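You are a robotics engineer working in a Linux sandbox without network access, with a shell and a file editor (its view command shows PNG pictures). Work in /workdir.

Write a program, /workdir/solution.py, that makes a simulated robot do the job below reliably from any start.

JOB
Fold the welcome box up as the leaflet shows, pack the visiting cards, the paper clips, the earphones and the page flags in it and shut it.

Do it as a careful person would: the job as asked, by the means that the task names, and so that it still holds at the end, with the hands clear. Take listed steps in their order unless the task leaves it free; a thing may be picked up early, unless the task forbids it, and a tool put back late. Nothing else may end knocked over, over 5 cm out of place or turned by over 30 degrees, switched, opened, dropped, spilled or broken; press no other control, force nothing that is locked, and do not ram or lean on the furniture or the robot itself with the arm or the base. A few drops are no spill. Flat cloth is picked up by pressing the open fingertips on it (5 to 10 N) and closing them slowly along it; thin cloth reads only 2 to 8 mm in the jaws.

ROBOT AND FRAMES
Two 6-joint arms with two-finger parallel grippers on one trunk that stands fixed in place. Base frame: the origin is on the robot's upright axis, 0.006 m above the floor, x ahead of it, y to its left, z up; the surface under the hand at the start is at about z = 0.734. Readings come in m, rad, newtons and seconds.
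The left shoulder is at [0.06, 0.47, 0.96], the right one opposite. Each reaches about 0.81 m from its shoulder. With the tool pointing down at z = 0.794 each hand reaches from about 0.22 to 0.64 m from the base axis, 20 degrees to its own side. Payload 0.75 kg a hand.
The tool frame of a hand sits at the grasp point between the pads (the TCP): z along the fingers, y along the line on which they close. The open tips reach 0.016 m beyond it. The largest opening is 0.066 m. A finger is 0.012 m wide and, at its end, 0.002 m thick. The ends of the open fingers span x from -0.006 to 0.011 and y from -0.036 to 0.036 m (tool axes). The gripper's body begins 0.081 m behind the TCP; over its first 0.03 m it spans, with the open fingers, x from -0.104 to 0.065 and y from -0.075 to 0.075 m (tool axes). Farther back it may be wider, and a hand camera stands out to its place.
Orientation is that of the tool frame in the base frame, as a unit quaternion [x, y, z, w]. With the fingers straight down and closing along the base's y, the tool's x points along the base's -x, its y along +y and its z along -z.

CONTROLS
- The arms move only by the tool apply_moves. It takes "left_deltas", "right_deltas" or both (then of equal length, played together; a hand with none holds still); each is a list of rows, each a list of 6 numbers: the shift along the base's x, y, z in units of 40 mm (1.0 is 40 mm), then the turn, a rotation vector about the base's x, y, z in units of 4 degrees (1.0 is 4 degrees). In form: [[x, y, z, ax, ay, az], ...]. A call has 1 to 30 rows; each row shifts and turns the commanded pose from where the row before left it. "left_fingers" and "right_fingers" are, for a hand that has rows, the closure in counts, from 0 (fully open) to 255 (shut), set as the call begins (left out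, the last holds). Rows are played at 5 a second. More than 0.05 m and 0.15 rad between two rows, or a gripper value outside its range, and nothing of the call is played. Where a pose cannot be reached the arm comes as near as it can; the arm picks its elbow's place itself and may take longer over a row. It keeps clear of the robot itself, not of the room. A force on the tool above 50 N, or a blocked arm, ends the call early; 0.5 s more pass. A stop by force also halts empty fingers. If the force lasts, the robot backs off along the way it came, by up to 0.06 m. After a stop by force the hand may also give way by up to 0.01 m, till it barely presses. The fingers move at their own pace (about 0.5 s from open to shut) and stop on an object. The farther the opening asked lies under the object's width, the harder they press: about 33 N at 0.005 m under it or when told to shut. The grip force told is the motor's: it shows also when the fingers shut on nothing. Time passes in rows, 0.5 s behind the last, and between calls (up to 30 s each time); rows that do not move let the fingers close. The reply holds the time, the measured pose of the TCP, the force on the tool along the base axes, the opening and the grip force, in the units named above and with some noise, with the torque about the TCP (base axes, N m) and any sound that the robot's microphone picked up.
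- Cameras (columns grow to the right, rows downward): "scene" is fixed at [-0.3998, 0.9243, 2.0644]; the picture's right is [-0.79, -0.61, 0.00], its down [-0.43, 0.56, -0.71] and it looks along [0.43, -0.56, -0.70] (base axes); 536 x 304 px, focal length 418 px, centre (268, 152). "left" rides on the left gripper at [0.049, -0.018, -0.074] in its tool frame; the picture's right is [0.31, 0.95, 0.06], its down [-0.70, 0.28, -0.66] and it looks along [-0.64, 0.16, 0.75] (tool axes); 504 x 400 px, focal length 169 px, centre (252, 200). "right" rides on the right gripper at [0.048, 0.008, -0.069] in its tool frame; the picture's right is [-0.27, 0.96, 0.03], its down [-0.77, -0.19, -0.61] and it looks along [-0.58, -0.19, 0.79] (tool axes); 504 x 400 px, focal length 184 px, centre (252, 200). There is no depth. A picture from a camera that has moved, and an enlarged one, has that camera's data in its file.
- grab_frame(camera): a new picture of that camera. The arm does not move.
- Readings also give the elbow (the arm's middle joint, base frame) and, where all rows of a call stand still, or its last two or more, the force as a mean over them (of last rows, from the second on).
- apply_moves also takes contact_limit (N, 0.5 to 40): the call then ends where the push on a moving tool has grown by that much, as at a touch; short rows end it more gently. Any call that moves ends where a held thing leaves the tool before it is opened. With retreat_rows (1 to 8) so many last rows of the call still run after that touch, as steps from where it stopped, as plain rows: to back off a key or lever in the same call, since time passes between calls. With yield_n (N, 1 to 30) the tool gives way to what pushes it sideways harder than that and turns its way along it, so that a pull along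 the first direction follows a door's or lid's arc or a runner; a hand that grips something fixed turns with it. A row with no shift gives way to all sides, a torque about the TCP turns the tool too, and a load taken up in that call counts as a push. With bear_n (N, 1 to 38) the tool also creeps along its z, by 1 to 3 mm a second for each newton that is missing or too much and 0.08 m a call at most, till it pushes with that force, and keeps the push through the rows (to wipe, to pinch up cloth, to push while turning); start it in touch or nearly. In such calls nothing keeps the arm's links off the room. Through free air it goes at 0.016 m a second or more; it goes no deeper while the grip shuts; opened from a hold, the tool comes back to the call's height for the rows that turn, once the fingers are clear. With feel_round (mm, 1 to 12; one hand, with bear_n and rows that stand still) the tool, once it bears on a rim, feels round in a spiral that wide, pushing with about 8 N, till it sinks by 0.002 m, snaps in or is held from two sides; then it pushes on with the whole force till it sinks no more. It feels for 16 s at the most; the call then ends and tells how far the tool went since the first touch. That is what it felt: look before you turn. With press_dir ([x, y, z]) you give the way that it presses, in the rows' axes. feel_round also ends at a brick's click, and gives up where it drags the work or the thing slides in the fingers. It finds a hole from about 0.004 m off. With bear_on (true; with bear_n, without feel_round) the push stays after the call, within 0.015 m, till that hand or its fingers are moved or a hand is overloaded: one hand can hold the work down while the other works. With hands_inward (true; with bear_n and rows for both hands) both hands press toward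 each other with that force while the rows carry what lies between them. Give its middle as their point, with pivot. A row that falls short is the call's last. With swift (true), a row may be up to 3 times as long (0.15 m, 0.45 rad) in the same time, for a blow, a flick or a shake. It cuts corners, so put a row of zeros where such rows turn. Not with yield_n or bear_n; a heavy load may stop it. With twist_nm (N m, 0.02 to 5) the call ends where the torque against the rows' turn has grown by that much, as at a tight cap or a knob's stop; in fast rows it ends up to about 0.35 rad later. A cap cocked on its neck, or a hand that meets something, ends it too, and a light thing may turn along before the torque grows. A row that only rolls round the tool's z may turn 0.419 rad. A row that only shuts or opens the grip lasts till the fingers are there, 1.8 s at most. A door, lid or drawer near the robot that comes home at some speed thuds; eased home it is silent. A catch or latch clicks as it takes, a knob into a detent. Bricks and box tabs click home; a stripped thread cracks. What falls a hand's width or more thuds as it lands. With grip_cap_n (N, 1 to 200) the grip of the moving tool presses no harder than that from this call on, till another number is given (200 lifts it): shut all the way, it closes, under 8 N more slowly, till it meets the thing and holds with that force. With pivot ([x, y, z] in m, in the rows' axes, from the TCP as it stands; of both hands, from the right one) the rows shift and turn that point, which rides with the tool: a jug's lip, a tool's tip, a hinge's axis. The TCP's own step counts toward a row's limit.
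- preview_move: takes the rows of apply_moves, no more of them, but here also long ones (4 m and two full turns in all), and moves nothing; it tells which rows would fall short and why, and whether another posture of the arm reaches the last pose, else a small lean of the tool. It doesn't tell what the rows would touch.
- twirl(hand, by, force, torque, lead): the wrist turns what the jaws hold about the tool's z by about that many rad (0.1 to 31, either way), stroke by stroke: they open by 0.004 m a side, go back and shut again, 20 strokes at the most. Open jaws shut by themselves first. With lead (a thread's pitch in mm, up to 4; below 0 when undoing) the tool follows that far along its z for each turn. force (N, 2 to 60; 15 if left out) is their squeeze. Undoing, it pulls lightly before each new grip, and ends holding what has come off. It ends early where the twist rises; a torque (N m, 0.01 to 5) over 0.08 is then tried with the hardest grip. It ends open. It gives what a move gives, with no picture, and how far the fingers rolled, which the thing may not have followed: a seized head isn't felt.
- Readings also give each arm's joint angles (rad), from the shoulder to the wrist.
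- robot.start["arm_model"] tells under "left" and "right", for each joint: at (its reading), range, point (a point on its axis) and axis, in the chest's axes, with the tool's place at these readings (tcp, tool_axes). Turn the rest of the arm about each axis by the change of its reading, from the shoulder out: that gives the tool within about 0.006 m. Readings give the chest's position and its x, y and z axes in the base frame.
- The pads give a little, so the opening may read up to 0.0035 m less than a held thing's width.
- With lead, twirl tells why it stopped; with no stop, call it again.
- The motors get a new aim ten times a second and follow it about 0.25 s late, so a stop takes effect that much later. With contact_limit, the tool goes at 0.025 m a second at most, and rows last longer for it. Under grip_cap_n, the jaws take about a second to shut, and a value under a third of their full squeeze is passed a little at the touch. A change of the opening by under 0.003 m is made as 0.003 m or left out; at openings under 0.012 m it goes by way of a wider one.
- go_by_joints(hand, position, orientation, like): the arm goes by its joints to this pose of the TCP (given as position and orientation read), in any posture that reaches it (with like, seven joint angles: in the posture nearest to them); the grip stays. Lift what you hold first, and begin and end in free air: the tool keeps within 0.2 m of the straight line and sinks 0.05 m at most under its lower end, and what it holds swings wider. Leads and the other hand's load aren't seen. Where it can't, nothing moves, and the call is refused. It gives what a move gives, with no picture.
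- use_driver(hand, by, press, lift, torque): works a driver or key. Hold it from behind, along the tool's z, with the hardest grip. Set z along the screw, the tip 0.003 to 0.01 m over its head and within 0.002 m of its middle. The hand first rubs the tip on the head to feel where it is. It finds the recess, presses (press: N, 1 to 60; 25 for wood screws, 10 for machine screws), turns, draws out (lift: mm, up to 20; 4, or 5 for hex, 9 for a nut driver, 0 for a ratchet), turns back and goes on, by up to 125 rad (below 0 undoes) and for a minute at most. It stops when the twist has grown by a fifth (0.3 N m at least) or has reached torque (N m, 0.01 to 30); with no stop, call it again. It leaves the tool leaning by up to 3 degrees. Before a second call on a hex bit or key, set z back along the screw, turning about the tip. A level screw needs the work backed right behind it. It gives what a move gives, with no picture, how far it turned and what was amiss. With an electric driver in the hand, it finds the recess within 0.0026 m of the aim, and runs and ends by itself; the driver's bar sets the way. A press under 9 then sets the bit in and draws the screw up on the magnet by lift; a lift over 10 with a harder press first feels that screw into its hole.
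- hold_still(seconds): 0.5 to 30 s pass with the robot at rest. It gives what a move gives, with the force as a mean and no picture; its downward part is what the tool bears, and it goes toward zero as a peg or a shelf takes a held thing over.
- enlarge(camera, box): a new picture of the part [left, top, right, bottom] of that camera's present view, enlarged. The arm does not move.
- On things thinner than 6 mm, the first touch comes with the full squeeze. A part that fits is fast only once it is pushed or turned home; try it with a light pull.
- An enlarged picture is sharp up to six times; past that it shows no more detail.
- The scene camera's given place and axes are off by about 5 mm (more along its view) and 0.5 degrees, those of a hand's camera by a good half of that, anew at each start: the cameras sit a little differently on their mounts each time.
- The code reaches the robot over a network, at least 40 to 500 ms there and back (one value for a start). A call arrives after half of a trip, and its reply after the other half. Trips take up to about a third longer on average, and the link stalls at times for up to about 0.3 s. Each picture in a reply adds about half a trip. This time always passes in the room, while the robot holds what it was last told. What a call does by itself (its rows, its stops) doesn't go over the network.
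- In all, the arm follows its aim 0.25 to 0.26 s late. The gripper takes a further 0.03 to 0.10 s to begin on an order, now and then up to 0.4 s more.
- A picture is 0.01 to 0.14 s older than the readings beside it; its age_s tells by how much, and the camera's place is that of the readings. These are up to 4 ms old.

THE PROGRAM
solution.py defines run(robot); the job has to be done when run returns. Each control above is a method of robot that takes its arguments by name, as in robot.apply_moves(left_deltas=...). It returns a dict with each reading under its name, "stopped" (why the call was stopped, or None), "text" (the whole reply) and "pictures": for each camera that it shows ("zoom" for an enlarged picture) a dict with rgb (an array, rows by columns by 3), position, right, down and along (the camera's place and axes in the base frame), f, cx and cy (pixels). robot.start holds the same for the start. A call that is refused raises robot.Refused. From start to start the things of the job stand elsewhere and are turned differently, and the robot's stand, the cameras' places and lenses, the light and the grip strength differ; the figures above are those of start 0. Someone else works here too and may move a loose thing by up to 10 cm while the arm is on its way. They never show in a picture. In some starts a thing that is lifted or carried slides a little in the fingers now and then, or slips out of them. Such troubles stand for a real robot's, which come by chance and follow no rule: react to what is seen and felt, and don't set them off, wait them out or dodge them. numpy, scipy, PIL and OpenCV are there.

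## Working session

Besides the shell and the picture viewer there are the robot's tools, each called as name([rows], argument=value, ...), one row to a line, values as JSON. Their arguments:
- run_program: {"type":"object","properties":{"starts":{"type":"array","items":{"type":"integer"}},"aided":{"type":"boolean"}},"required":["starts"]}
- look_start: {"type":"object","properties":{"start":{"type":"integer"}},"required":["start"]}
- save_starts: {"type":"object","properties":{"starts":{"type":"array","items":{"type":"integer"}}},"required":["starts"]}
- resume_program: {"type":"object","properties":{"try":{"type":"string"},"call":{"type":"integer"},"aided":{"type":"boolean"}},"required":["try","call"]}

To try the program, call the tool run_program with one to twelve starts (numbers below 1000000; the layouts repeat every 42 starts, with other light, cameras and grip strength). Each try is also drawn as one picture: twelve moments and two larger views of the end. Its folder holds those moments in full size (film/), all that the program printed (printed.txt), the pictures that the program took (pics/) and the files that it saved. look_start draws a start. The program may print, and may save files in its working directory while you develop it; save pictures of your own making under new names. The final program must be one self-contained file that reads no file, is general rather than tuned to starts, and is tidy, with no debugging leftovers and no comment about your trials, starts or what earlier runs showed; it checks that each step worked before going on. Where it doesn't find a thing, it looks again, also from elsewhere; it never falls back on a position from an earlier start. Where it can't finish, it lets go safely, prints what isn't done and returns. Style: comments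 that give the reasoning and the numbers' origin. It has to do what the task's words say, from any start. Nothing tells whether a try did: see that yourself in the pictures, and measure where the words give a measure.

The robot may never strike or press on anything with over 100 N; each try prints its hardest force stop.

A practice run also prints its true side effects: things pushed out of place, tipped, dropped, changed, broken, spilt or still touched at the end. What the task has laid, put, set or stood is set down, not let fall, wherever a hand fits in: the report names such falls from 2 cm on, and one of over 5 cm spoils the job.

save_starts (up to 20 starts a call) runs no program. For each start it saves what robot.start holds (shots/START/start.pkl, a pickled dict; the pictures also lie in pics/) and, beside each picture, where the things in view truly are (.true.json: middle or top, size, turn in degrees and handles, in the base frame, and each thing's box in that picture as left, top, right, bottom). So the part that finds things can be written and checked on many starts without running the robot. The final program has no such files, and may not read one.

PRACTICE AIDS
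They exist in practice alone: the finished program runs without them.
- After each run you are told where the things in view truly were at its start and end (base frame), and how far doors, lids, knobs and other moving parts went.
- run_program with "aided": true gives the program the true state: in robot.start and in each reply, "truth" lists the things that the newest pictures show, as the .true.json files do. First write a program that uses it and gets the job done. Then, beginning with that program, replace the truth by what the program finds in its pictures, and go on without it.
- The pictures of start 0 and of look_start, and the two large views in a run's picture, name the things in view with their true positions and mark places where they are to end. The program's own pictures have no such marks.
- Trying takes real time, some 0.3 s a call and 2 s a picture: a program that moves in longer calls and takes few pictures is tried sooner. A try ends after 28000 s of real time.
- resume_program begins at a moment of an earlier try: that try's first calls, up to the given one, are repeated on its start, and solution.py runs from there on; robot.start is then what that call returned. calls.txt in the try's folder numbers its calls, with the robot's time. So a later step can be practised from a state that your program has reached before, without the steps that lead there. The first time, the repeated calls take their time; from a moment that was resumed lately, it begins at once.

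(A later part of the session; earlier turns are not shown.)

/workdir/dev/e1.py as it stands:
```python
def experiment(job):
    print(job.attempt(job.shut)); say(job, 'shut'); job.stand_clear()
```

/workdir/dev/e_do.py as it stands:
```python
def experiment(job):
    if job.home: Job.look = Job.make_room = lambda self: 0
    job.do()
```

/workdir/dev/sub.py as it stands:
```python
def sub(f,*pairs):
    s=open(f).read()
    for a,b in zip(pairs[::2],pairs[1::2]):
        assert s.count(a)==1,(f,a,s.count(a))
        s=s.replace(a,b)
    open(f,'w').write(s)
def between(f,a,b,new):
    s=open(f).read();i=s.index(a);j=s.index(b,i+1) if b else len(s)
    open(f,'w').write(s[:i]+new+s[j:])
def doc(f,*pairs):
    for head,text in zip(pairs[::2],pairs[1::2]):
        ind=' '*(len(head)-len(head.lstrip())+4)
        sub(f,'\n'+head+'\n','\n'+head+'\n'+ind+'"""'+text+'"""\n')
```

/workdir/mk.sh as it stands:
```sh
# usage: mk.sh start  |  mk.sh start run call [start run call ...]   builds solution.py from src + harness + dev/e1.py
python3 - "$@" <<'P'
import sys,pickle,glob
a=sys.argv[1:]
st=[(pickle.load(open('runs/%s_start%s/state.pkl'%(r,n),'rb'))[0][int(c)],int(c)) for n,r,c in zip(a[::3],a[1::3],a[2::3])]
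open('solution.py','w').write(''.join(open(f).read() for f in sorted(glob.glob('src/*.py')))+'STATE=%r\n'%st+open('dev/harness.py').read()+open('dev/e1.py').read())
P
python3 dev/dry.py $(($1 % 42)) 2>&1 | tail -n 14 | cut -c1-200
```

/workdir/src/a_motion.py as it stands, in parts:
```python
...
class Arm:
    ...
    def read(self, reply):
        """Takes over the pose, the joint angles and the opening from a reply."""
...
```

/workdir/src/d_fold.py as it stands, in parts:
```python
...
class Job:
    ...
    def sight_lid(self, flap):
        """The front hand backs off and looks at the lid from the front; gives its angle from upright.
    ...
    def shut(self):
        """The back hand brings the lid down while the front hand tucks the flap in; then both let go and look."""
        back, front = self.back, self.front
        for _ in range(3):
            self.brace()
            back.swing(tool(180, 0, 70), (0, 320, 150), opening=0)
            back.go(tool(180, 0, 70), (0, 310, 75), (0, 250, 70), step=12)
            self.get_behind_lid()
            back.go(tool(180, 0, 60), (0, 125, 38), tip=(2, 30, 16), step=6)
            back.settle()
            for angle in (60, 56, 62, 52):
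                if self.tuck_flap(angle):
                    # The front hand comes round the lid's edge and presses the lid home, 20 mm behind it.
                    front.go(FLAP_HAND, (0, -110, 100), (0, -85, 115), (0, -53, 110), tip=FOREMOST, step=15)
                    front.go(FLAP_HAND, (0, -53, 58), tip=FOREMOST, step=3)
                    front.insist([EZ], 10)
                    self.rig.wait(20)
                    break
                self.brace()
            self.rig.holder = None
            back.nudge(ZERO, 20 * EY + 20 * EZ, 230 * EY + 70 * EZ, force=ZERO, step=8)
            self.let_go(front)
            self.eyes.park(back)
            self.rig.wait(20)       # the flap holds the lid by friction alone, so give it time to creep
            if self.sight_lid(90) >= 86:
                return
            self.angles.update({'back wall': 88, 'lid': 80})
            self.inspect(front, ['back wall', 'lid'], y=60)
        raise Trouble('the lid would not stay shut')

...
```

View /workdir/pics/m.png

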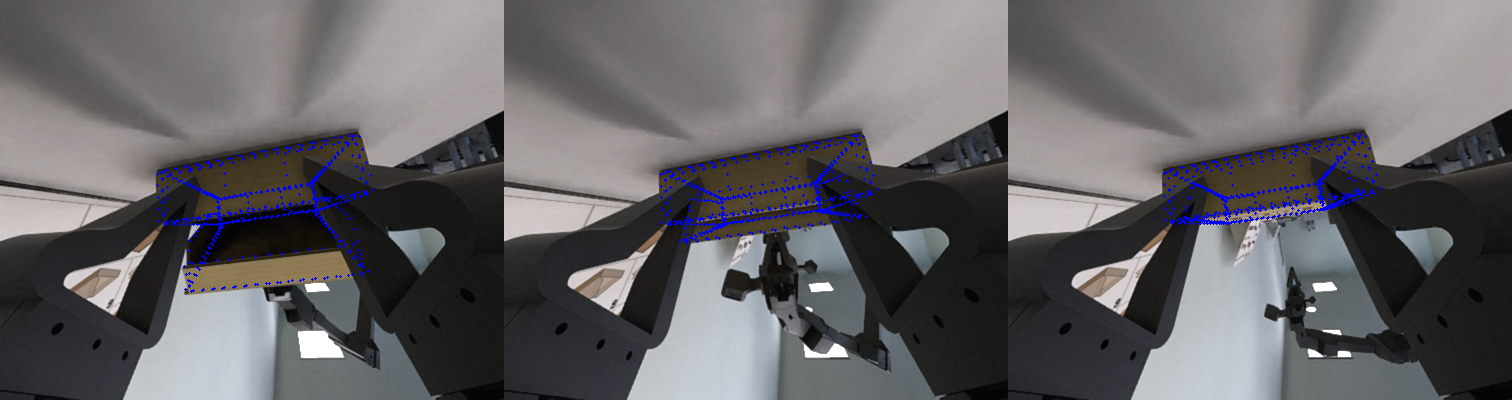

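```bash
cd /workdir && sed -n 1,262p src/a_motion.py
```

```text
"""Folds the welcome box, packs the four things in it and shuts it.

The hands' cameras find the flat blank, which then serves as the target for calibrating both arms.
Packs that are in the way are set aside, and the blank is slid to where both hands reach all of it.
The creases are made in the leaflet's order, one hand holding the box while the other folds. Card
springs back, so each crease is bent well past its place, held, and then measured in a picture.
The back wall is laid down once more while the lid's wings and flap are creased against the table.
The packs go in side by side, and the lid is kept shut by its flap, tucked behind the front wall.
"""
import re
from collections import defaultdict, namedtuple
from contextlib import suppress
from itertools import product

import cv2
import numpy as np
from scipy import ndimage, optimize
from scipy.spatial.transform import Rotation

# ======================================================================== geometry
# Lengths are in mm, angles in degrees and forces in N; only joint angles are in rad.

EX, EY, EZ = np.eye(3)
ZERO = np.zeros(3)
norm = np.linalg.norm


class Trouble(Exception):
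    """A step has not worked."""


def until(done, attempts, trouble):
    """Yields the attempts one by one for as long as done() is false."""
    for attempt in attempts:
        if done():
            return
        yield attempt
    if not done():
        raise Trouble(trouble)


def unit(vector):
    return np.asarray(vector, float) / norm(vector)


def sin(degrees):
    return np.sin(np.radians(degrees))


def cos(degrees):
    return np.cos(np.radians(degrees))


def spin(vector):
    """The matrix of a rotation vector (rad)."""
    return cv2.Rodrigues(np.asarray(vector, float))[0]


def spin_of(matrix):
    """The rotation vector (rad) of a matrix."""
    return Rotation.from_matrix(matrix).as_rotvec()


def turn(axis, degrees):
    return spin(unit(axis) * np.radians(degrees))


def tool(heading, lean_x=0.0, lean_y=0.0):
    """Tool axes: fingers down, tool x toward `heading`, then the hand leaned toward +y and +x."""
    return turn(EY, lean_x) @ turn(EX, -lean_y) @ turn(EZ, heading) @ np.diag([1.0, -1.0, -1.0])


def camera_pose(picture):
    """A camera's place and axes, as they are read."""
    axes = np.transpose([picture[name] for name in ('right', 'down', 'along')])
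    return 1000 * np.array(picture['position']), spin(spin_of(axes))


class Frame:
    """A level frame. With `hand` = -1 it is a mirror image, so one set of moves serves both ways round."""

    def __init__(self, origin=ZERO, yaw=0.0, hand=1):
        self.origin, self.yaw, self.hand = np.array(origin, float), yaw, hand
        self.mirror = np.diag([1.0, hand, 1.0])
        self.axes = turn(EZ, yaw) @ self.mirror

    def to_base(self, points):
        return self.origin + np.asarray(points, float) @ self.axes.T

    def from_base(self, points):
        return (points - self.origin) @ self.axes

    def tool_to_base(self, axes):
        return self.axes @ axes @ self.mirror

    def tool_from_base(self, axes):
        return self.axes.T @ axes @ self.mirror

    def moved(self, x, y, yaw=0.0):
        return Frame(self.to_base([x, y, 0.0]), self.yaw + self.hand * yaw, self.hand)


# ======================================================================== the arms

# Link lengths and joint ranges as in robot.start["arm_model"]; the two arms are mirror images.
SHOULDER = np.array([60.0, -470.0, 960.0])
UPPER_ARM, FOREARM, HAND = np.array([60.0, 0.0, 300.0]), 300.0, 199.7
SHOULDER_END = 1.22
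# Each joint acts as a spring (N m / rad) with dry friction. SAG is how far the arm's weight pulls a
# joint from its command (rad / N m), FRICTION how far the command must lead before the joint moves
# (rad, plus a part that grows with the load). All are the slopes of reading against command.
STIFFNESS = np.array([80.0, 265.0, 227.0, 78.0, 37.0, 10.4])
SAG = np.array([0.0, 2.25, 2.7, 24.0, 10.0, 0.0]) / 1000
FRICTION = np.array([5.2, 3.0, 4.0, 2.1, 1.8, 4.9]) / 1000
LOAD_FRICTION = np.array([0.0, 1.2, 1.2, 0.0, 0.0, 0.0]) / 1000
WIDE = 66.0                   # the largest opening
TIPS = (2.0, 0.0, 16.0)       # the middle between the fingertips, in tool axes
FOREMOST = (-4.0, 0.0, 16.0)  # the same between their corners on the side away from the camera


class Posture:
    """Forward kinematics of one arm (side +1 is the left), with the torques of its own weight."""

    def __init__(self, side, q):
        waist = spin(EZ * q[0])
        upper = waist @ spin(EY * q[1])
        fore = upper @ spin(EY * (q[2] - np.pi / 2))
        rolled = fore @ spin(EX * q[3])
        bent = rolled @ spin(EY * q[4])
        elbow = SHOULDER + upper @ UPPER_ARM
        wrist = elbow + FOREARM * fore[:, 0]
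        tcp = wrist + HAND * bent[:, 0]
        mirror = np.diag([1.0, -side, 1.0])
        self.tcp = mirror @ tcp
        self.axes = mirror @ bent @ spin(EX * q[5]) @ spin(EY * np.pi / 2) @ mirror
        self.joint_axes = -side * np.array([EZ, waist[:, 1], waist[:, 1], fore[:, 0], rolled[:, 1], bent[:, 0]]) @ mirror
        self.joint_points = np.array([SHOULDER, SHOULDER, elbow, wrist, wrist, wrist]) @ mirror
        # Upper arm, forearm and hand as point masses (kg); each loads the joints before it.
        masses = (((SHOULDER + elbow) / 2, 0.8, 2), (elbow + 0.45 * (wrist - elbow), 1.1, 3),
                  (wrist + 0.42 * (tcp - wrist), 0.8, 6))
        self.weight = sum(-9.81 * kg * self.levers(mirror @ at)[:, 2] * (np.arange(6) < joints) for at, kg, joints in masses)

    def levers(self, point):
        """How `point` moves for a turn of each joint (m / rad), and so each joint's torque per N there."""
        return np.cross(self.joint_axes, point - self.joint_points) / 1000


def joint_angles(side, tcp, axes):
    """Inverse kinematics with the elbow up and the wrist bent down; None if out of reach."""
    mirror = np.diag([1.0, -side, 1.0])
    axes = mirror @ axes @ mirror
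    wrist = mirror @ tcp - HAND * axes[:, 2] - SHOULDER
    a, b, d = norm(UPPER_ARM), FOREARM, norm(wrist)
    if not abs(a - b) < d < a + b:
        return None
    waist, rise = np.arctan2(wrist[1], wrist[0]), np.arcsin(wrist[2] / d)
    shoulder = np.arctan2(UPPER_ARM[2], UPPER_ARM[0]) - rise - np.arccos((a * a + d * d - b * b) / (2 * a * d))
    slope = rise - np.arccos((b * b + d * d - a * a) / (2 * b * d))
    m = (spin(EZ * waist) @ spin(-EY * slope)).T @ axes @ spin(-EY * np.pi / 2)
    return np.array([waist, shoulder, np.pi / 2 - slope - shoulder,
                     np.arctan2(m[1, 0], -m[2, 0]), np.arccos(min(m[0, 0], 1.0)), np.arctan2(m[0, 1], m[0, 2])])


def strain(side, tcp, axes):
    """How awkward a pose is: 0 if easy; from 1 on, the elbow or the wrist is nearly straight or a joint at its end."""
    q = joint_angles(side, tcp, axes)
    if q is None:
        return 99.0
    # For elbow, wrist and the two rolls: the angle from which it gets awkward, and how much farther it can go.
    excess = np.array([(1.0 - q[2]) / 0.5, (0.7 - q[4]) / 0.4, (abs(q[3]) - 2.0) / 0.9, (abs(q[5]) - 2.5) / 0.4]).clip(0)
    return (excess ** 2 + excess ** 6).sum() / 2


# A place on a path, in the box's frame: the tool point `tip` is to be at `point` and to press with `force`.
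Aim = namedtuple('Aim', 'point axes tip force', defaults=(TIPS, ZERO))


class Arm:
    """One arm: where it truly is, and which commands take it to an aim with a given force.

    The joints are too soft to be told a pose and believed. Every command is therefore the wanted
    joint angles plus the stretch that weight, friction and the wanted force will take from them.
    """

    def __init__(self, rig, name, side):
        self.rig, self.name, self.side = rig, name, side
        # Errors of the readings, found by calibrate(): joint zeros (rad), the joints' unread give
        # under load (rad / N m), the shoulder's place (mm), and the camera's seat (mm, rad).
        self.zero, self.give, self.shift, self.seat = np.zeros(6), np.zeros(6), np.zeros(3), np.zeros(6)
        self.read(rig.robot.start)
        (tcp, axes), camera = self.reading, camera_pose(rig.robot.start['pictures'][name])
        self.mount = (camera[0] - tcp) @ axes, axes.T @ camera[1]
        self.sent = self.resting_command()[0], tool(180)     # it starts with a command to point straight down
        # `way` is the direction in which each joint last went, and `laden` whether the fingers hold something.
        self.tip, self.way, self.laden = np.array(TIPS), np.zeros(6), False
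        self.aim_here()

    def read(self, reply):
        """Takes over the pose, the joint angles and the opening from a reply."""
        self.reading = (1000 * np.array(reply[self.name + '_position']),
                        Rotation.from_quat(reply[self.name + '_orientation']).as_matrix())
        self.opening = 1000 * reply[self.name + '_opening']
        # The pose is read more finely than the joints, so the joints are taken from it where they agree.
        # The third of the seven angles is always zero.
        coarse, fine = np.delete(reply[self.name + '_joint angles'], 2), joint_angles(self.side, *self.reading)
        self.q = fine if fine is not None and abs(fine - coarse).max() < 0.1 else coarse

    def true_pose(self, q=None):
        """Where the tool truly is at these readings of the joints, or at the present ones."""
        q = self.q if q is None else q
        posture = Posture(self.side, q + self.zero + self.give * Posture(self.side, q).weight)
        return posture.tcp + self.shift, posture.axes

    def resting_command(self):
        """The command under which the arm stays where it is, as at the start and after a stop."""
        posture = Posture(self.side, self.q - SAG * Posture(self.side, self.q).weight)
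        return posture.tcp, posture.axes

    def aim_here(self):
        """Makes the pose that the arm has got to its aim, with no force."""
        (self.tcp, self.axes), self.force, self.q_aim = self.true_pose(), ZERO, self.q

    def where(self):
        """The true place, in the box's frame, of the tool point that was last aimed with."""
        tcp, axes = self.true_pose()
        return self.rig.frame.from_base(tcp + axes @ self.tip)

    def lag(self):
        """The way from the tip to its aim."""
        return self.aim().point - self.where()

    def aim(self):
        """The present aim, in the box's frame."""
        frame = self.rig.frame
        return Aim(frame.from_base(self.tcp + self.axes @ self.tip), frame.tool_from_base(self.axes),
                   frame.mirror @ self.tip, self.force @ frame.axes)

    def command(self, way=1.0):
        """The pose to send so that the arm comes to its aim; `way` scales the lead against friction."""
        posture = Posture(self.side, self.q_aim)
        friction = (FRICTION + LOAD_FRICTION * abs(posture.weight)) * self.way * way
        push = posture.levers(posture.tcp + posture.axes @ self.tip) @ self.force / STIFFNESS
        unloaded = self.q_aim - SAG * posture.weight + friction
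        # Far out, the push is eased so that the shoulder's command stays within its range.
        stretched = Posture(self.side, unloaded + push * np.clip((SHOULDER_END - unloaded[1]) / max(push[1], 1e-9), 0, 1))
        return stretched.tcp, stretched.axes

    def follow(self, aims, step=30.0, opening=None, **options):
        """Goes straight from aim to aim, `step` mm a row at most; the fingers go to `opening` at once."""
        self.rig.follow({self: aims}, step, {} if opening is None else {self: opening}, **options)

    def leg(self, aim, step, frame):
        """The straight way to an aim: how many rows it needs, and a function that aims at a part of it."""
        self.tip = frame.mirror @ aim.tip
        point, axes, force = self.tcp + self.axes @ self.tip, self.axes, self.force
        shift, change = frame.to_base(aim.point) - point, frame.axes @ aim.force - force
        swing = spin_of(frame.tool_to_base(aim.axes) @ axes.T)
        # 0.1 rad and 3 N a row leave room under the robot's limits for the added stretch.
        rows = int(np.ceil(max(norm(shift) / step, norm(swing) / 0.1, norm(change) / 3.0, 1)))
        return rows, lambda part: self.set_aim(point + part * shift, spin(part * swing) @ axes, force + part * change)

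    def solve(self, tcp, axes):
```

```bash
cd /workdir && sed -n '/def follow(self, paths/,$p' src/a_motion.py; sed -n 171,282p src/d_fold.py
```

```text
    def follow(self, paths, step=30.0, openings=None, frame=None, **options):
        """Takes some arms through equally many aims each, together, `step` mm a row at most."""
        rows = {arm: [] for arm in [*paths, self.holder] if arm}
        for aims in zip(*paths.values()):
            legs = [arm.leg(aim, step, frame or self.frame) for arm, aim in zip(paths, aims)]
            count = max(length for length, _ in legs)
            for part in np.arange(1, count + 1) / count:
                for _, aim_at in legs:
                    aim_at(part)
                if self.holder and self.holder not in paths:
                    self.holder.push_back(next(iter(paths)).force[:2])
                for arm in rows:
                    rows[arm].append(arm.command())
        self.play(rows, openings, **options)

    def play(self, rows, openings=None, **options):
        """Sends a list of commanded poses for each of some arms, 30 rows a call, in units of 40 mm and 4 degrees.

        Rows count from the last command, so `Arm.sent` has to follow that also when a call ends early.
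        """
        fingers = {arm.name + '_fingers': int(round(255 * (1 - np.clip(width / WIDE, 0, 1))))
                   for arm, width in (openings or {}).items()}
        path, restarts = [[arm.sent for arm in rows]], 0
        for poses in zip(*rows.values()):
            path += in_rows(path[-1], poses)
        while len(path) > 1:
            deltas = {arm.name + '_deltas': [np.append((to[0] - at[0]) / 40, np.degrees(spin_of(to[1] @ at[1].T)) / 4).tolist()
                                             for at, to in zip(own, own[1:])] for arm, own in zip(rows, zip(*path[:31]))}
            try:
                reply = self.robot.apply_moves(**deltas, **fingers, **options)
            except self.robot.Refused as refusal:
                raise Trouble(refusal) from refusal
            self.take(reply)
            stop, short = reply['stopped'], re.search(r'(\w+) hand out of reach.*?row (\d+).*short by ([\d.]+) m.*', reply['text'])
            row = int(re.search(r'row (\d+)|$', stop)[1] or 1) if stop else int(short[2]) if short else min(len(path) - 1, 30)
            for arm, before, pose in zip(rows, path[row - 1], path[row]):
                arm.sent = arm.resting_command() if stop else pose
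                if short and short[1] == arm.name and not stop:       # the call has ended with this row only partly gone
                    arm.sent = blend(pose, before, min(1000 * float(short[3]) / (norm(pose[0] - before[0]) + 1e-9), 1))
            # Card that springs from between the fingers also counts as a lost load: then the path just goes on.
            lost = bool(stop) and 'left the tool' in stop
            if lost and restarts < 4 and not any(arm.laden for arm in rows):
                here = [arm.sent for arm in rows]
                path, restarts = [here, *in_rows(here, path[row]), *path[row + 1:]], restarts + 1
            elif stop or short:
                for arm in rows:
                    arm.aim_here()
                    arm.laden &= not lost
                raise Trouble(stop or short[0])
            else:
                path = path[row:]
    def make_room(self):
        """Clears the parts of the table that the blank passes over on its way to the work place."""
        swept = [np.float32([frame.to_base(panel.outline)[:, :2] for frame in (self.rig.frame, self.home)])
                 for panel in BLANK.values()]
        self.packer.clear([cv2.convexHull(corners.reshape(-1, 2)) for corners in swept])

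    def drag(self, within=8):
        """Slides the flat blank to the work place, with the corners of the fingertips in its two slots.

        Pressing on the card is not enough: it may cling to the table more than to the fingers.
        """
        rig, arm, slots = self.rig, self.front, np.array([0.0, -75.3, 1.0])

        def there():
            return norm(rig.frame.origin - self.home.origin) < within and abs(rig.frame.yaw) < 0.3 * within

        for _ in until(there, range(6), 'the blank could not be slid to the work place'):
            if rig.holder:
                self.let_go(rig.holder)
            self.eyes.park(self.back)
            start = rig.frame
            shift, yaw = start.from_base(self.home.origin), -start.yaw * start.hand
            way = [start.moved(*part * shift[:2], part * yaw) for part in np.linspace(0, 1, 5)]
            axes = min((tool(heading, 0, lean) for heading in (90, 270) for lean in (-36, -25, 25)),
                       key=lambda axes: max(arm.strain(Aim(slots, axes), frame) for frame in way))
            arm.swing(axes, slots + 60 * EZ, low_corner(axes), opening=WIDE)
            arm.nudge(-53 * EZ)
            arm.settle(1.2)
            arm.touch()
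            arm.press(-6 * EZ)
            arm.grip(12)      # squeezed hard from edge to edge, card may buckle
            if arm.opening > 54:        # the card between the slots is 59 mm wide
                held = arm.where()
                # 5 mm up, the fingertips are clear of the table.
                aims = [Aim(frame.to_base(held + 5 * EZ), frame.tool_to_base(axes), low_corner(axes)) for frame in way]
                with suppress(Trouble):     # if the blank slips out, the look afterwards shows where it lies
                    arm.follow(aims, 5, frame=Frame())
                rig.frame = min(way[::-1], key=lambda frame: norm(frame.to_base(held) - start.to_base(arm.where())))
                arm.nudge(-4 * EZ)
            arm.release()
            arm.nudge(20 * EZ, 60 * EZ)
            self.inspect(arm, y=60)

    # ---------------------------------------------------------------- leaflet 2 and 3: sides and ears

    def fold_sides(self):
        """Pries both sides off the table and folds them in. They rest at about 77 degrees; 64 will do for the ears."""
        arm = self.back
        grips = [(Leaf(('side', side), np.array([86.5 * side, 55, 0]), side * EX, 49.3), tool(90, 10 * side, 23 + 13 * side))
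                 for side in (-1, 1)]
        for least in until(lambda: min(self.angles[name] for name in SIDE_WALLS) > 64, (9, 14, 18), 'a side would not stay up'):
            self.drag(20)
            for leaf, axes in grips:
                if self.angles[leaf.name] < least:
                    # Prying pushes hard: unless it is held on the line of the push, the blank turns away.
                    self.hold(self.front, 50, 40, 0, x=-25 * leaf.out[0])
                    self.inspect(arm, y=190)
                    self.pry(arm, leaf, axes, least, y=190)
            self.hold(self.front, -52, 45, newtons=24)
            self.inspect(arm)
            for leaf, axes in grips:
                if self.angles[leaf.name] < 74:
                    self.fold(arm, leaf, axes, 132)       # at 135 the ears meet the flat walls

    def fold_ear(self, arm, side, over):
        """Turns an ear in round its upright crease.

        Pushed at its top, the ear would lean the side wall in and jam on the table. So the flat inner face of
        one finger starts it low down, and the hand then turns so that the finger's edge takes it on.
        """
        end = self.end(arm)

        def axes(angle):
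            return tool(end * (90 + side * np.clip(15 + angle / 2, 0, 45)), 10 * side * np.clip(1.5 - angle / 90, 0, 1),
                        end * (28 if side > 0 else 8 + angle / 10))

        def station(angle, radius, height, across=15):
            point = side * (90 - radius * sin(angle)), end * (78 + radius * cos(angle)), height
            return Aim(point, axes(angle), (3, across * side * end, 16))

        tip = 3, WIDE / 2 * side * end, 16
        arm.swing(axes(-30), (126 * side, 122 * end, 90), tip, opening=WIDE)
        arm.go(axes(-30), (124 * side, 122 * end, 35), (116 * side, 122 * end, 14), tip=tip)
        arm.settle()
        arm.follow([station(-5, 44, 13, WIDE / 2)], 8)
        # The side wall leans out, so the ear rises as it comes in, and the finger has to rise with it.
        arm.follow([station(angle, 44 + angle / 22, 13 + angle / 12) for angle in [*range(20, over, 14), over]], 8, opening=30)
        self.rig.wait(12)
        arm.follow([station(over - 30, 48, 28), station(75, 46, 35), station(70, 44, 90)], 15)

    def hold_for_ears(self, arm):
        """The other hand holds the base down while this one folds the ears at its end."""
        if arm is self.front:
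            self.hold(self.back, 30, 38, 0)
        elif self.angles['front wall'] < 20:
            self.hold(self.front, -52, 45, newtons=24)
        else:       # over the raised front wall the hand has to stand steeper
            self.hold(self.front, -25, 26, flipped=True)
        self.inspect(arm)

    def fold_ears(self):
        """Folds the ears till they rest within 9 degrees of square: one that stands out comes down on its wall and jams it."""
        for arm, kind in ((self.back, 'back ear'), (self.front, 'front ear')):
            for side in (-1, 1):
                for over in until(lambda: self.angles[kind, side] > 81, (140, 146, 150), 'an ear would not stay in'):
                    if self.rig.holder in (None, arm):
                        self.hold_for_ears(arm)
                    self.fold_ear(arm, side, over)
                    self.angles[kind, side] = 0.7 * (over - 14)
                    self.inspect(arm, ('side', side), (kind, side))

    # ---------------------------------------------------------------- leaflet 4 and 5: the double front wall
```

```bash
cd /workdir && sed -n '260,$p' src/b_vision.py | cut -c1-200; sed -n '60,$p' src/c_eyes.py
```

```text
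    for _ in range(3):
        best = samples[scores.argmax()]
        scores = scores - (abs(samples - best).max(1) < 15)
        yield dict(zip(names, best))


def card_covered(views, frame, angles):
    """How many more pixels of card than of other things the box's silhouette covers."""
    rim = frame.to_base(folded(angles, RIM_MARKS))
    return sum((view.card() * silhouette(view, rim)).sum() for view in views)


# The four packs' sizes along and across the jaws, and their heights; each is up to 9 % larger or smaller.
PACKS = {'visiting cards': (92.0, 56.5, 20.0), 'page flags': (45.0, 55.0, 18.0),
         'earphones': (69.5, 49.5, 22.5), 'paper clips': (62.5, 42.0, 20.5)}
# A pack as it is seen: `frame` lies under its middle.
Pack = namedtuple('Pack', 'name frame size score')
CONVINCING = 0.58       # a pack in plain view scores 0.7 or more, and a block of its colour 0.55 at most


def print_pattern(name, x, y):
    """The two lines of print on a pack's top, blurred; x and y count from its middle, in parts of its size.

    Their places and weights are measured from pictures of the packs, rectified to their tops.
    """
    u, v = (y, x) if name == 'page flags' else (x, y)
    half, weight = {'visiting cards': (0.32, 0.75), 'page flags': (0.36, 0.7),
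                    'earphones': (0.36, 0.5), 'paper clips': (0.35, 0.6)}[name]
    lines = (0.2, 0.42, 1.0), (-0.205, half, weight)
    pattern = sum(weight * np.exp(-0.5 * ((v - middle) / 0.07) ** 2) * ((half - abs(u)) / 0.1 + 0.5).clip(0, 1)
                  for middle, half, weight in lines)
    return np.float32((pattern - pattern.mean()) / pattern.std())


def pack_looks(view, name, distance):
    """Three images: where a pack's colour is, one that steps down by 1 at its rim, and one in which its print stands out."""
    red, green, blue = colour = np.log(view.colour).transpose(2, 0, 1)
    darkest, lightest, white, scale = colour.min(0), colour.max(0), name == 'visiting cards', view.focal / distance
    # The cards' pack is white, the flags' green, the earphones' black and the clips' red.
    likeness = {'visiting cards': np.minimum(darkest + 1.0, 0.3 + darkest - lightest) / 0.1, 'page flags': (green - red) / 0.4,
                'earphones': np.minimum((-0.45 - lightest) / 0.5, (0.5 + darkest - lightest) / 0.15),
                'paper clips': (red - green - 0.25) / 0.5}[name].clip(0, 1)
    # A line of print is under 14 mm high, and blurred by 2 mm its letters run together.
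    line = np.ones([int(7 * scale) * 2 + 3] * 2)
    ink = cv2.GaussianBlur(cv2.morphologyEx(-darkest if white else darkest / 2, cv2.MORPH_TOPHAT, line), (0, 0), 2 * scale)
    # In shadow the white pack is as grey as the table, and only some 10 % lighter than its own sides.
    return likeness, darkest / 0.1 if white else likeness, ink


def print_match(covariance, variance, colour):
    """The correlation with the print, allowing for a grain of 1.5 %, as far as it lies on the right colour."""
    return covariance / np.sqrt(abs(variance) + 0.015 ** 2) * (colour / 0.65).clip(0, 1)


def scan_for_print(looks, name, frame, span):
    """Tries every place within +- `span` of `frame` in steps of 2 mm and 12 degrees; gives the best."""
    size, best = np.array(PACKS[name]), []
    # 0.23 steps for each mm of a side make the pattern end just inside the rim.
    grid = [np.arange(-int(0.23 * side), int(0.23 * side) + 1) * 2 / side for side in size[:2]]
    pattern = print_pattern(name, *np.meshgrid(*grid))
    window = pattern.shape[::-1]
    for yaw in range(-84, 96, 12):
        x, y = (np.arange(-half, half, 2.0) for half in abs(turn(EZ, yaw)[:2, :2]) @ span + size[:2] / 2)
        points, scores = placed(np.dstack(np.meshgrid(x, y, size[2])), np.array([(0, 0, yaw)])), 0
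        for view, colour, _, ink in looks:
            pixels = view.pixels(frame.to_base(points))
            colour, ink = sample(colour, pixels), sample(ink, pixels)
            covariance = np.maximum(*[cv2.filter2D(ink, -1, either / pattern.size) for either in (pattern, pattern[::-1, ::-1])])
            scores = scores + print_match(covariance, cv2.blur(ink ** 2, window) - cv2.blur(ink, window) ** 2, cv2.blur(colour, window))
        scores = np.where((abs(points[..., :2]) <= span).all(2), scores, -9)
        best.append((scores.max(), *points.reshape(-1, 3)[scores.argmax(), :2], yaw))
    return frame.moved(*max(best)[1:])


def find_pack(views, name, frame, span):
    """The likeliest place of a pack near `frame`: it has its print on top, and its colour ends at all four sides.

    Blocks of the same colours lie about, but they are smaller and carry no print.
    """
    size = np.array(PACKS[name])
    looks = [(view, *pack_looks(view, name, view.place[2] - frame.origin[2])) for view in views]
    frame, out = scan_for_print(looks, name, frame, span), np.repeat([EX, EY, -EX, -EY], 6, axis=0)
    rim = (out + np.tile(np.linspace(-0.8, 0.8, 6), 4)[:, None] * np.cross(EZ, out)) / 2
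    top = np.array([(x, y, 1.0) for x in np.linspace(-0.46, 0.46, 16) for y in np.linspace(-0.42, 0.42, 14)])
    pattern = print_pattern(name, top[:, 0], top[:, 1])

    def evidence(poses, view, colour, steps, ink):
        def at(image, points):
            return sample(image, view.pixels(frame.to_base(placed(points, poses))))

        sizes = size * np.insert(poses[:, None, 3:], 2, 1, axis=2)
        foot, ink = placed(rim * sizes, poses), at(ink, top * sizes)
        # Where the camera sees a side face, the colour ends at the foot; white sides are as grey as the table.
        facing = ((frame.from_base(view.place) - foot) * (placed(rim * sizes + out, poses) - foot)).sum(2, keepdims=True) > 0
        edge = rim * sizes + size[2] * EZ * ((name == 'visiting cards') | ~facing)
        # The offset of 99 makes a step that reaches outside the picture count as none.
        ends = np.mean([(at(steps + 99, edge - margin * out) - at(steps - 99, edge + margin * out) - 198).clip(0, 1)
                        for margin in (1, 3)], axis=(0, 2))
        covariance = np.maximum(ink @ pattern, ink @ pattern[::-1]) / len(top)
        return print_match(covariance, ink.var(1), at(colour, top[::5] * sizes).mean(1)) * (0.5 + 0.5 * ends)

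    def score(poses):
        return np.mean([evidence(poses, *look) for look in looks], axis=0)

    # The scan may have taken a side face for one of the lines, which puts it up to 26 mm off.
    rough, _ = search(score, [0, 0, 0, 1, 1], (26, 26, 8, 0, 0), 1500)
    best, merit = search(score, rough, (3, 3, 4, 0.12, 0.12), 500)
    return Pack(name, frame.moved(*best[:3]), size * [*best[3:], 1], merit)
        self.fit_errors(views)

    def fit_errors(self, views):
        """Finds the errors under which all these looks put the blank in one and the same place."""
        rig, rough, sightings = self.rig, self.rig.frame, []
        for view in views:
            frame = locate_box([view], rough, {}, (50, 50, 10), 1000)
            fit = fit_box([view], frame, {}, (20, 20, 20, 0.1, 0.1, 0.1), reaches=(25, 16, 12, 8, 5, 3, 2))
            if fit.points > 60 and fit.share > 0.6:       # enough of the outline to fix all six freedoms
                # The arm itself stands within about 0.6 mm and 2 mrad of its model.
                lever = np.eye(6)
                lever[:3, 3:] = np.cross(np.eye(3), fit.shift - frame.from_base(view.place)).T
                scatter = fit.covariance + lever @ np.diag([0.6] * 3 + [0.002] * 3) ** 2 @ lever.T
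                sightings.append((view, (frame.to_base(fit.shift) - view.place) @ view.axes,
                                  view.axes.T @ frame.axes @ spin(fit.swing), np.linalg.cholesky(np.linalg.inv(scatter)).T))

        def misses(x):
            for arm, errors in zip(rig.arms, x[4:].reshape(2, -1) * ERRORS):
                arm.zero, arm.give, arm.shift, arm.seat = np.split(errors, [6, 12, 15])
                arm.aim_here()
            rig.frame = frame = Frame(rough.origin + x[:3], rough.yaw + x[3], rough.hand)
            found = []
            for view, origin, axes, weights in sightings:
                view.correct()
                shift, swing = frame.from_base(view.place + view.axes @ origin), spin_of(frame.axes.T @ view.axes @ axes)
                found.append(weights @ np.append(shift, swing))
            return np.concatenate([*found, x[4:]])

        x = np.ones(4 + 2 * len(ERRORS))       # the blank's shift and yaw, then both arms' errors in units of ERRORS
        for tolerance in (30, 8, 2):      # a look that has fitted the wrong edges counts for less and less
            x = optimize.least_squares(misses, x, loss='cauchy', f_scale=tolerance, max_nfev=10).x
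        # All misses count in standard deviations. They get large if the blank was moved between the looks.
        scatter = np.sqrt((misses(x)[:6 * len(sightings)].reshape(-1, 6) ** 2).mean(1))
        if (scatter < 2.5).sum() < 0.75 * len(views) or abs(x[4:]).max() > 5:
            misses(0 * x)
            raise Trouble('the looks at the blank do not agree')

    def track(self, views, loose=()):
        """Finds where the box has got to, allowing for some play in the `loose` creases; tells whether it is seen."""
        if 20 < self.angles['front wall'] < 80:     # till the raised wall is locked, all three of its creases have play
            loose = list(dict.fromkeys([*loose, *FRONT_WALLS]))
        found = []
        for span in (None, (25, 25, 8), (130, 130, 45)):        # it has stayed, crept, or been moved by someone
            frame = locate_box(views, self.rig.frame, self.angles, span) if span else self.rig.frame
            fit = fit_box(views, frame, self.angles, LEVEL + [15] * len(loose), loose)
            found.append((fit, frame.moved(*fit.shift[:2], np.degrees(fit.swing[2]))))
        fit, frame = max(found, key=lambda pair: pair[0].points)
        seen = fit.points >= 50 and fit.share >= 0.6        # 50 points are 250 mm of edge, more than any one side has
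        if seen:
            self.rig.frame = frame
        return seen

    def glance(self, arm):
        """Checks the box's place past a pack in the hand, which hides too much of it for a wider search."""
        fit = fit_box([self.view(arm)], self.rig.frame, self.angles, LEVEL + [15], ['back wall'])
        if fit.points < 12 or fit.share < 0.7:
            raise Trouble('the box is no longer where it was')
        if np.trace(fit.covariance[:2, :2]) < 1:      # else only edges of one direction are in view
            self.rig.frame = self.rig.frame.moved(*fit.shift[:2], np.degrees(fit.swing[2]))

    def measure(self, views, names):
        """Finds how far one crease, or two in a row, are bent.

        The cut edges show also a panel that stands over the box, but other edges can mimic them.
        So the silhouette decides between what they say, what is expected and a crease that has stayed flat.
        """
        frame, expected, options = self.rig.frame, {name: self.angles[name] for name in names}, []
        for guess in (*scan_creases(views, frame, self.angles, names), expected, dict.fromkeys(names, 5.0)):
            angles = {**self.angles, **guess}
            if angles[names[0]] < 60 or 'lid' in names:       # the silhouette shows these angles more finely
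                angles = fit_box(views, frame, angles, LEVEL + [8] * len(names), names, (8, 5, 3, 2)).angles
            options.append(angles)
        # A later option has to be better by more than the area's noise, about 0.3 %.
        areas = [card_covered(views, frame, angles) * 0.997 ** rank for rank, angles in enumerate(options)]
        self.angles.update(options[np.argmax(areas)])
```

```bash
cd /workdir && cat src/e_pack.py src/f_main.py
```

```text
# ======================================================================== packing

# The hand as boxes in tool axes, from the pictures: the fingers' middle, their rail and the two cameras.
BULK = np.array([[(-20, -20, -35), (23, 20, -25)], [(-18, -75, -98), (20, 75, -72)],
                 [(38, -30, -105), (72, 30, -65)], [(-112, -23, -135), (-36, 23, -95)]])
# The hand may lean about the line on which its jaws close: the pack stays level.
GRIPS = [tool(heading, lean) for heading in (0, 180) for lean in range(-24, 25, 6)]
PADS, PAD_HEIGHT = (2.0, 0.0, 10.0), 12 * EZ      # the fingertips end 6 mm over the table
# The packs lie in one layer, in two rows. The jaws close across the rows, and at the height of the rim a
# finger is 20 mm thick: that sets how near the back and the front wall a pack's face can be put.
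ROWS = ('visiting cards', 'page flags'), ('earphones', 'paper clips')
ROW_FACES = {1: 56.0, -1: -52.0}
# A pack's place: on the far (+1) or near `side` of the x where its row's packs meet, at the back (+1) or front `end`.
Slot = namedtuple('Slot', 'name seam side end')


def discomfort(arm, frame, axes, obstacles):
    """How badly a grip at `frame` suits an arm; from about 1 on, a joint is at its end or the hand touches something."""
    axes = frame.axes @ axes
    tcp = frame.to_base(PAD_HEIGHT) - axes @ PADS
    # The robot's platform ends at x = 185, 80 mm over the table. The leaflet slopes back from x = 570 or
    # farther, and no pack lies more than 50 mm behind its foot.
    x, y, z = frame.origin
    room = [(185, 80), *[(max(570, x - 50) + 0.73 * up, up) for up in (90, 120, 150)]]
    points = (np.vstack([obstacles, [(ahead, y + aside, z + up) for ahead, up in room for aside in range(-120, 121, 20)]]) - tcp) @ axes
    gap = np.maximum(BULK[:, None, 0] - points, points - BULK[:, None, 1]).max(2).min()
    # 20 mm of room is ample, and of two grips that are otherwise alike the more upright one is better.
    return strain(arm.side, tcp + 40 * EZ, axes) + (max(20 - gap, 0) / 25) ** 3 + axes[2, 0] ** 2


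class Packer:
    """Finds the four packs and moves them, out of the blank's way or into the box."""

    def __init__(self, rig, eyes):
        self.rig, self.eyes = rig, eyes
        self.views, self.guesses = [], {}           # the last survey's pictures, and where each pack may be
        self.slots, self.empty = [], []             # the packs' places in the box, and those still to be filled
        self.fetched, self.pushed = {}, set()       # the size of what was brought to a slot, and the slots pushed back

    def survey(self, names, across=350):
        """Looks over the table on both sides, and lists for each pack where it may be, the likeliest place first."""
        self.views = []
        for arm in self.rig.arms:
            for ahead in (140, 40, -60):
                self.eyes.visit(arm, (180, -8 * (ahead > 0), 0.1 * (350 - across)), (ahead, across, 250))
                self.views.append(self.eyes.view(arm))
            self.eyes.park(arm)
        # From this height a camera shows the print well over 340 by 520 mm, whose middle is 110 mm ahead of it.
        middles = [Frame([view.place[0] + 110, across * view.arm.side, self.rig.frame.origin[2]]) for view in self.views]
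        for name in names:
            seen = [find_pack([view], name, middle, (170, 260)) for view, middle in zip(self.views, middles)]
            self.guesses[name] = sorted([pack for pack in seen if pack.score > CONVINCING], key=lambda pack: -pack.score)

    def plan(self, pack, goals):
        """The least discomfort with which a pack gets to one of the goals (either way round), and the arm, grip and goal for it."""
        box = self.rig.frame.to_base(folded(self.eyes.angles, RIM_MARKS)[0, ::3])
        options = []
        for arm in self.rig.arms:
            for axes in GRIPS:
                taking = discomfort(arm, pack.frame, axes, box)
                options += [(taking + discomfort(arm, goal, axes, box), arm, axes, goal)
                            for either in goals if taking < 4 for goal in (either, either.moved(0, 0, 180))]
        return min(options, key=lambda option: option[0], default=(99.0, None, None, None))

    def take(self, name, goals):
        """Picks a pack up; gives the arm, its grip and the goal that it has chosen."""
        sweeps = [350, 350, 120, 420, 250]      # if it is not where it was: how far out on both sides to look for it anew
        for _ in range(12):
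            if not self.guesses[name]:
                if not sweeps:
                    break
                self.survey([name], sweeps.pop(0))
                continue
            guess, *others = self.guesses[name]
            self.guesses[name] = [pack for pack in others if norm(pack.frame.origin - guess.frame.origin) > 30]
            cost, arm, axes, goal = self.plan(guess, goals)
            if cost > 4:
                continue
            for other in self.rig.arms:
                if other is not arm and abs(other.tcp[1]) < 300:
                    self.eyes.park(other)
            arm.swing(axes, PAD_HEIGHT - 150 * axes[:, 2], PADS, guess.frame, WIDE)
            pack = self.grasp(arm, guess, axes)
            if pack:
                self.guesses[name] = [pack]
                return arm, axes, goal
            arm.nudge((160 - arm.where()[2]) * EZ)
        raise Trouble('the %s could not be picked up' % name)

    def grasp(self, arm, guess, axes):
        """Grips a pack by its sides; gives it as it was last seen if the jaws have stopped at its width."""
        def look(pack, height, within):
            arm.swing(axes, PAD_HEIGHT + 28 * EZ - height * axes[:, 2], PADS, pack.frame)
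            seen = find_pack([self.eyes.view(arm)], pack.name, pack.frame, (20, 20))
            there = max(norm(seen.frame.origin - pack.frame.origin), abs(seen.frame.yaw - pack.frame.yaw)) < within
            return seen if there and seen.score > CONVINCING else None

        # It may be moved at any time, and a finger must not come down on it: so a last look follows from just
        # over it. There the fingers may hide it; then a look from higher up decides.
        pack = look(guess, 60, 25)
        if not (pack and (look(pack, 5, 6) or look(pack, 60, 6))):
            return None
        # 28 mm up, the fingertips are 10 mm over the highest pack.
        arm.go(axes, PAD_HEIGHT + 28 * EZ, tip=PADS, frame=pack.frame, opening=pack.size[1] + 16)
        arm.settle(1.2)
        arm.nudge(-28 * EZ, step=5)
        if arm.lag()[2] > -6:       # else a finger stands on the pack
            arm.grip(6)     # a light carton may crack at twice that, and it weighs under 1 N
            if abs(arm.opening - pack.size[1]) < 6:
                return pack
        arm.release()
        return None

    def carry(self, arm, width, over, down, aim_anew):
        """Takes a gripped pack along the aims `over`, then `down`, and lets go; tells whether it stayed in the fingers."""
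        def held():
            return arm.laden and arm.opening > width - 8

        start = arm.aim()
        # Far out, the arm gets as high as the lid only if the hand leans toward the robot on the way up.
        for lean in (0, 10, 20, 30):
            up = [start._replace(point=start.point + 40 * EZ),
                  Aim(np.append(start.point[:2], over[0].point[2]), turn(EY, -lean) @ start.axes, PADS)]
            if arm.strain(up[1]) < arm.strain(start) + 0.3:
                break
        legs = [lambda: arm.follow(up, 10),
                lambda: arm.swing(over[0].axes, over[0].point, PADS),
                lambda: arm.follow(over, 15),
                aim_anew,
                lambda: arm.follow([over[-1], down[0]], 15),
                lambda: arm.settle(1.2),
                lambda: arm.follow(down, 4)]
        try:
            while legs and held():
                legs.pop(0)()
        except Trouble:
            if held():      # it must not be let go in the air, so it is put back
                path = [start, *up, *over]
                for aim in path[np.argmin([norm(aim.point - arm.where()) for aim in path])::-1]:
                    arm.swing(aim.axes, aim.point, PADS)
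                raise
        arrived = held()
        arm.release(arm.opening + 4)        # any wider, and a finger would shove the wall or the next pack
        arm.nudge(25 * EZ, step=5)
        if len(legs) < 5:       # it has gone along `over`, so it leaves by the same way
            arm.follow(over[np.argmin([norm(aim.point - arm.where()) for aim in over])::-1], 20)
        arm.nudge(max(120 - arm.where()[2], 0) * EZ)
        self.eyes.park(arm)
        return arrived

    def move(self, name, goals, way=None):
        """Brings a pack to one of some goals, unless it slips out of the fingers.

        `way` leads into the box: it gives the places of the pack's foot through free air, each with
        the hand's lean toward its own side, and then those on the way down.
        """
        arm, axes, goal = self.take(name, goals)
        pack, box = self.guesses[name][0], self.rig.frame
        spot, axes = box.from_base(goal.origin), box.tool_from_base(goal.axes @ axes)
        over, down = way(arm, pack) if way else ([(spot + 42 * EZ, 0)], [spot + 42 * EZ, spot - 2 * EZ])
        over = [Aim(foot + PAD_HEIGHT, turn(EX, -lean * arm.side * box.hand) @ axes, PADS) for foot, lean in over]
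        down = [Aim(foot + PAD_HEIGHT, axes, PADS) for foot in down]
        # The box may have been shifted while the pack was fetched.
        if self.carry(arm, pack.size[1], over, down, lambda: way and self.eyes.glance(arm)):
            self.guesses[name] = [pack._replace(frame=goal)]

    def clear(self, zones):
        """Sets aside every pack that lies in one of these convex zones of the table."""
        def gap(frame, size):
            corners = frame.to_base([(x, y, 0) * size / 2 for x in (-1, 0, 1) for y in (-1, 0, 1)])
            return -max(cv2.pointPolygonTest(zone, corner[:2], True) for zone in zones for corner in corners)

        for _ in range(8):
            self.survey(PACKS)
            in_the_way = [found[0] for found in self.guesses.values() if found and gap(found[0].frame, found[0].size) < 25]
            if not in_the_way:
                return
            pack = in_the_way[0]
            side, masks = np.sign(pack.frame.origin[1]), [view.table() for view in self.views]
            # Bare table under the pack and under the open fingers beside it.
            patch = np.array([(x, y, 0) for x, y in product(np.linspace(-0.5, 0.5, 15), repeat=2)]) * (pack.size + [30, 40, 0])
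            spots = []
            for x, y, yaw in product(range(340, 621, 20), range(290, 431, 20), (0, 90)):        # the arm's easy reach
                spot = Frame([x, side * y, pack.frame.origin[2]], yaw)
                bare = np.max([sample(mask, view.pixels(spot.to_base(patch))[None]) for view, mask in zip(self.views, masks)], axis=0)
                # Bare table counts most, then 40 mm of room to the zones, and a short way least.
                cost = 20 * (1 - bare.mean()) + max(40 - gap(spot, pack.size), 0) / 8 + norm(spot.origin - pack.frame.origin) / 1000
                spots.append((cost, spot))
            spots.sort(key=lambda spot: spot[0])
            self.move(pack.name, [spot for cost, spot in spots[:8] if cost < spots[0][0] + 0.3])

    def place_in(self, slot, size):
        """The middle of a pack's foot in its slot, in the box's frame."""
        return np.array([slot.seam + slot.side * (size[0] / 2 + 1), ROW_FACES[slot.end] - slot.end * size[1] / 2, CARD])

    def goal_in(self, slot, size):
        """The frame of a pack in its slot."""
        return Frame(self.rig.frame.to_base(self.place_in(slot, size)), self.rig.frame.yaw)

    def arrange(self):
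        """Gives each pack its slot, the back row first, in the arrangement that suits the arms best."""
        self.survey(PACKS)
        for name in PACKS:
            for across in until(lambda: self.guesses[name], (420, 250, 120), 'the %s are not to be seen' % name):
                self.survey([name], across)
        packs, options = {name: found[0] for name, found in self.guesses.items()}, []
        for rows, *sides in product((ROWS, ROWS[::-1]), (1, -1), (1, -1)):
            slots = []
            for (long, short), side, end in zip(rows, sides, (1, -1)):
                seam = side * (packs[short].size[0] - packs[long].size[0]) / 2
                slots += [Slot(long, seam, side, end), Slot(short, seam, -side, end)]
            cost = sum(self.plan(packs[slot.name], [self.goal_in(slot, packs[slot.name].size)])[0] for slot in slots)
            options.append((cost, slots))
        return min(options)[1]

    def put_in(self, slot):
        """Fetches a pack and lowers it into its slot."""
        def way(arm, pack):
            x, y, floor = self.place_in(slot, pack.size)
            wide = x + 5 * slot.side        # it comes down clear of its neighbour
            # The way ends 2 mm too low, so that the pack is sure to stand before it is let go.
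            if slot.end > 0:
                down = [(wide, y - 15, 62), (wide, y - 5, 10), (x, y, floor + 3), (x, y, floor - 2)]
            else:
                # The finger's sloping back slides down the front wall.
                down = [(wide, y - 7, 62), (wide, y - 6, 24), (wide, y - 2, 12), (x, y, floor + 3), (x, y, floor - 2)]
            over = [((wide, down[0][1] - 20, 100), 5)]
            if arm.side == self.rig.frame.hand:
                # The back hand comes over the lid; so high up, it reaches far enough only with a lean.
                top = folded(self.eyes.angles, RIM_MARKS)[0, :, 2].max() + 30
                over = [((wide, 260, top), 0), ((wide, 60, top), 22), ((wide, -15, top - 40), 20), ((wide, min(down[0][1], 0), 110), 6)]
            self.fetched[slot] = pack.size
            return over, down

        self.pushed.discard(slot)
        self.move(slot.name, [self.goal_in(slot, PACKS[slot.name])], way)

    def push_back(self, arm, slot):
        """Pushes a pack of the back row 13 mm on, squarely with both fingertips, so that a finger fits between the rows."""
        size, axes = self.fetched[slot], tool(270, 0, -20)
        x, face, _ = self.place_in(slot, size) - size[1] / 2 * EY
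        arm.swing(axes, (x, face - 15, 100), FOREMOST, opening=size[0] - 25)
        arm.go(axes, (x, face - 12, 12), tip=FOREMOST, step=15)
        arm.settle()
        arm.go(axes, (x, face + 13, 12), tip=FOREMOST, step=3)
        arm.go(axes, (x, face - 5, 15), (x, face - 15, 100), tip=FOREMOST, step=15)
        self.pushed.add(slot)

    def take_stock(self, views):
        """Notes the slots whose packs are not seen in the box, in their place or elsewhere; tells whether all are in."""
        floor = Frame(self.rig.frame.to_base(CARD * EZ), self.rig.frame.yaw)
        # In the box's shadow the print shows less well, but there is also less to mistake for it.
        self.empty = [slot for slot in self.slots if slot not in self.fetched
                      or all(find_pack([view], slot.name, floor, (65, 60)).score < 0.85 * CONVINCING for view in views)]
        return not self.empty


def run(robot):
    Job(Rig(robot)).do()
```

```bash
cd /workdir && python3 - <<'EOF'
exec(open('dev/sub.py').read())
f='src/d_fold.py'
s=open(f).read().replace('trials','tilts'); open(f,'w').write(s)
sub(f,"            if self.sight_lid(90) >= 86:\n","            if self.sight_lid(90) >= 86:        # beyond 87 degrees, the lid's edge no longer shows against the room\n")
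EOF
cp dev/e_do.py dev/e1.py && sh mk.sh 16 && grep -n -i "trial\|start [0-9]\|earlier run" src/*.py
```

```text
WARN 106 fold_sides.fold hands 8 table 15 platform 95 [-64, 55, 32] [0, -52, 3]
```

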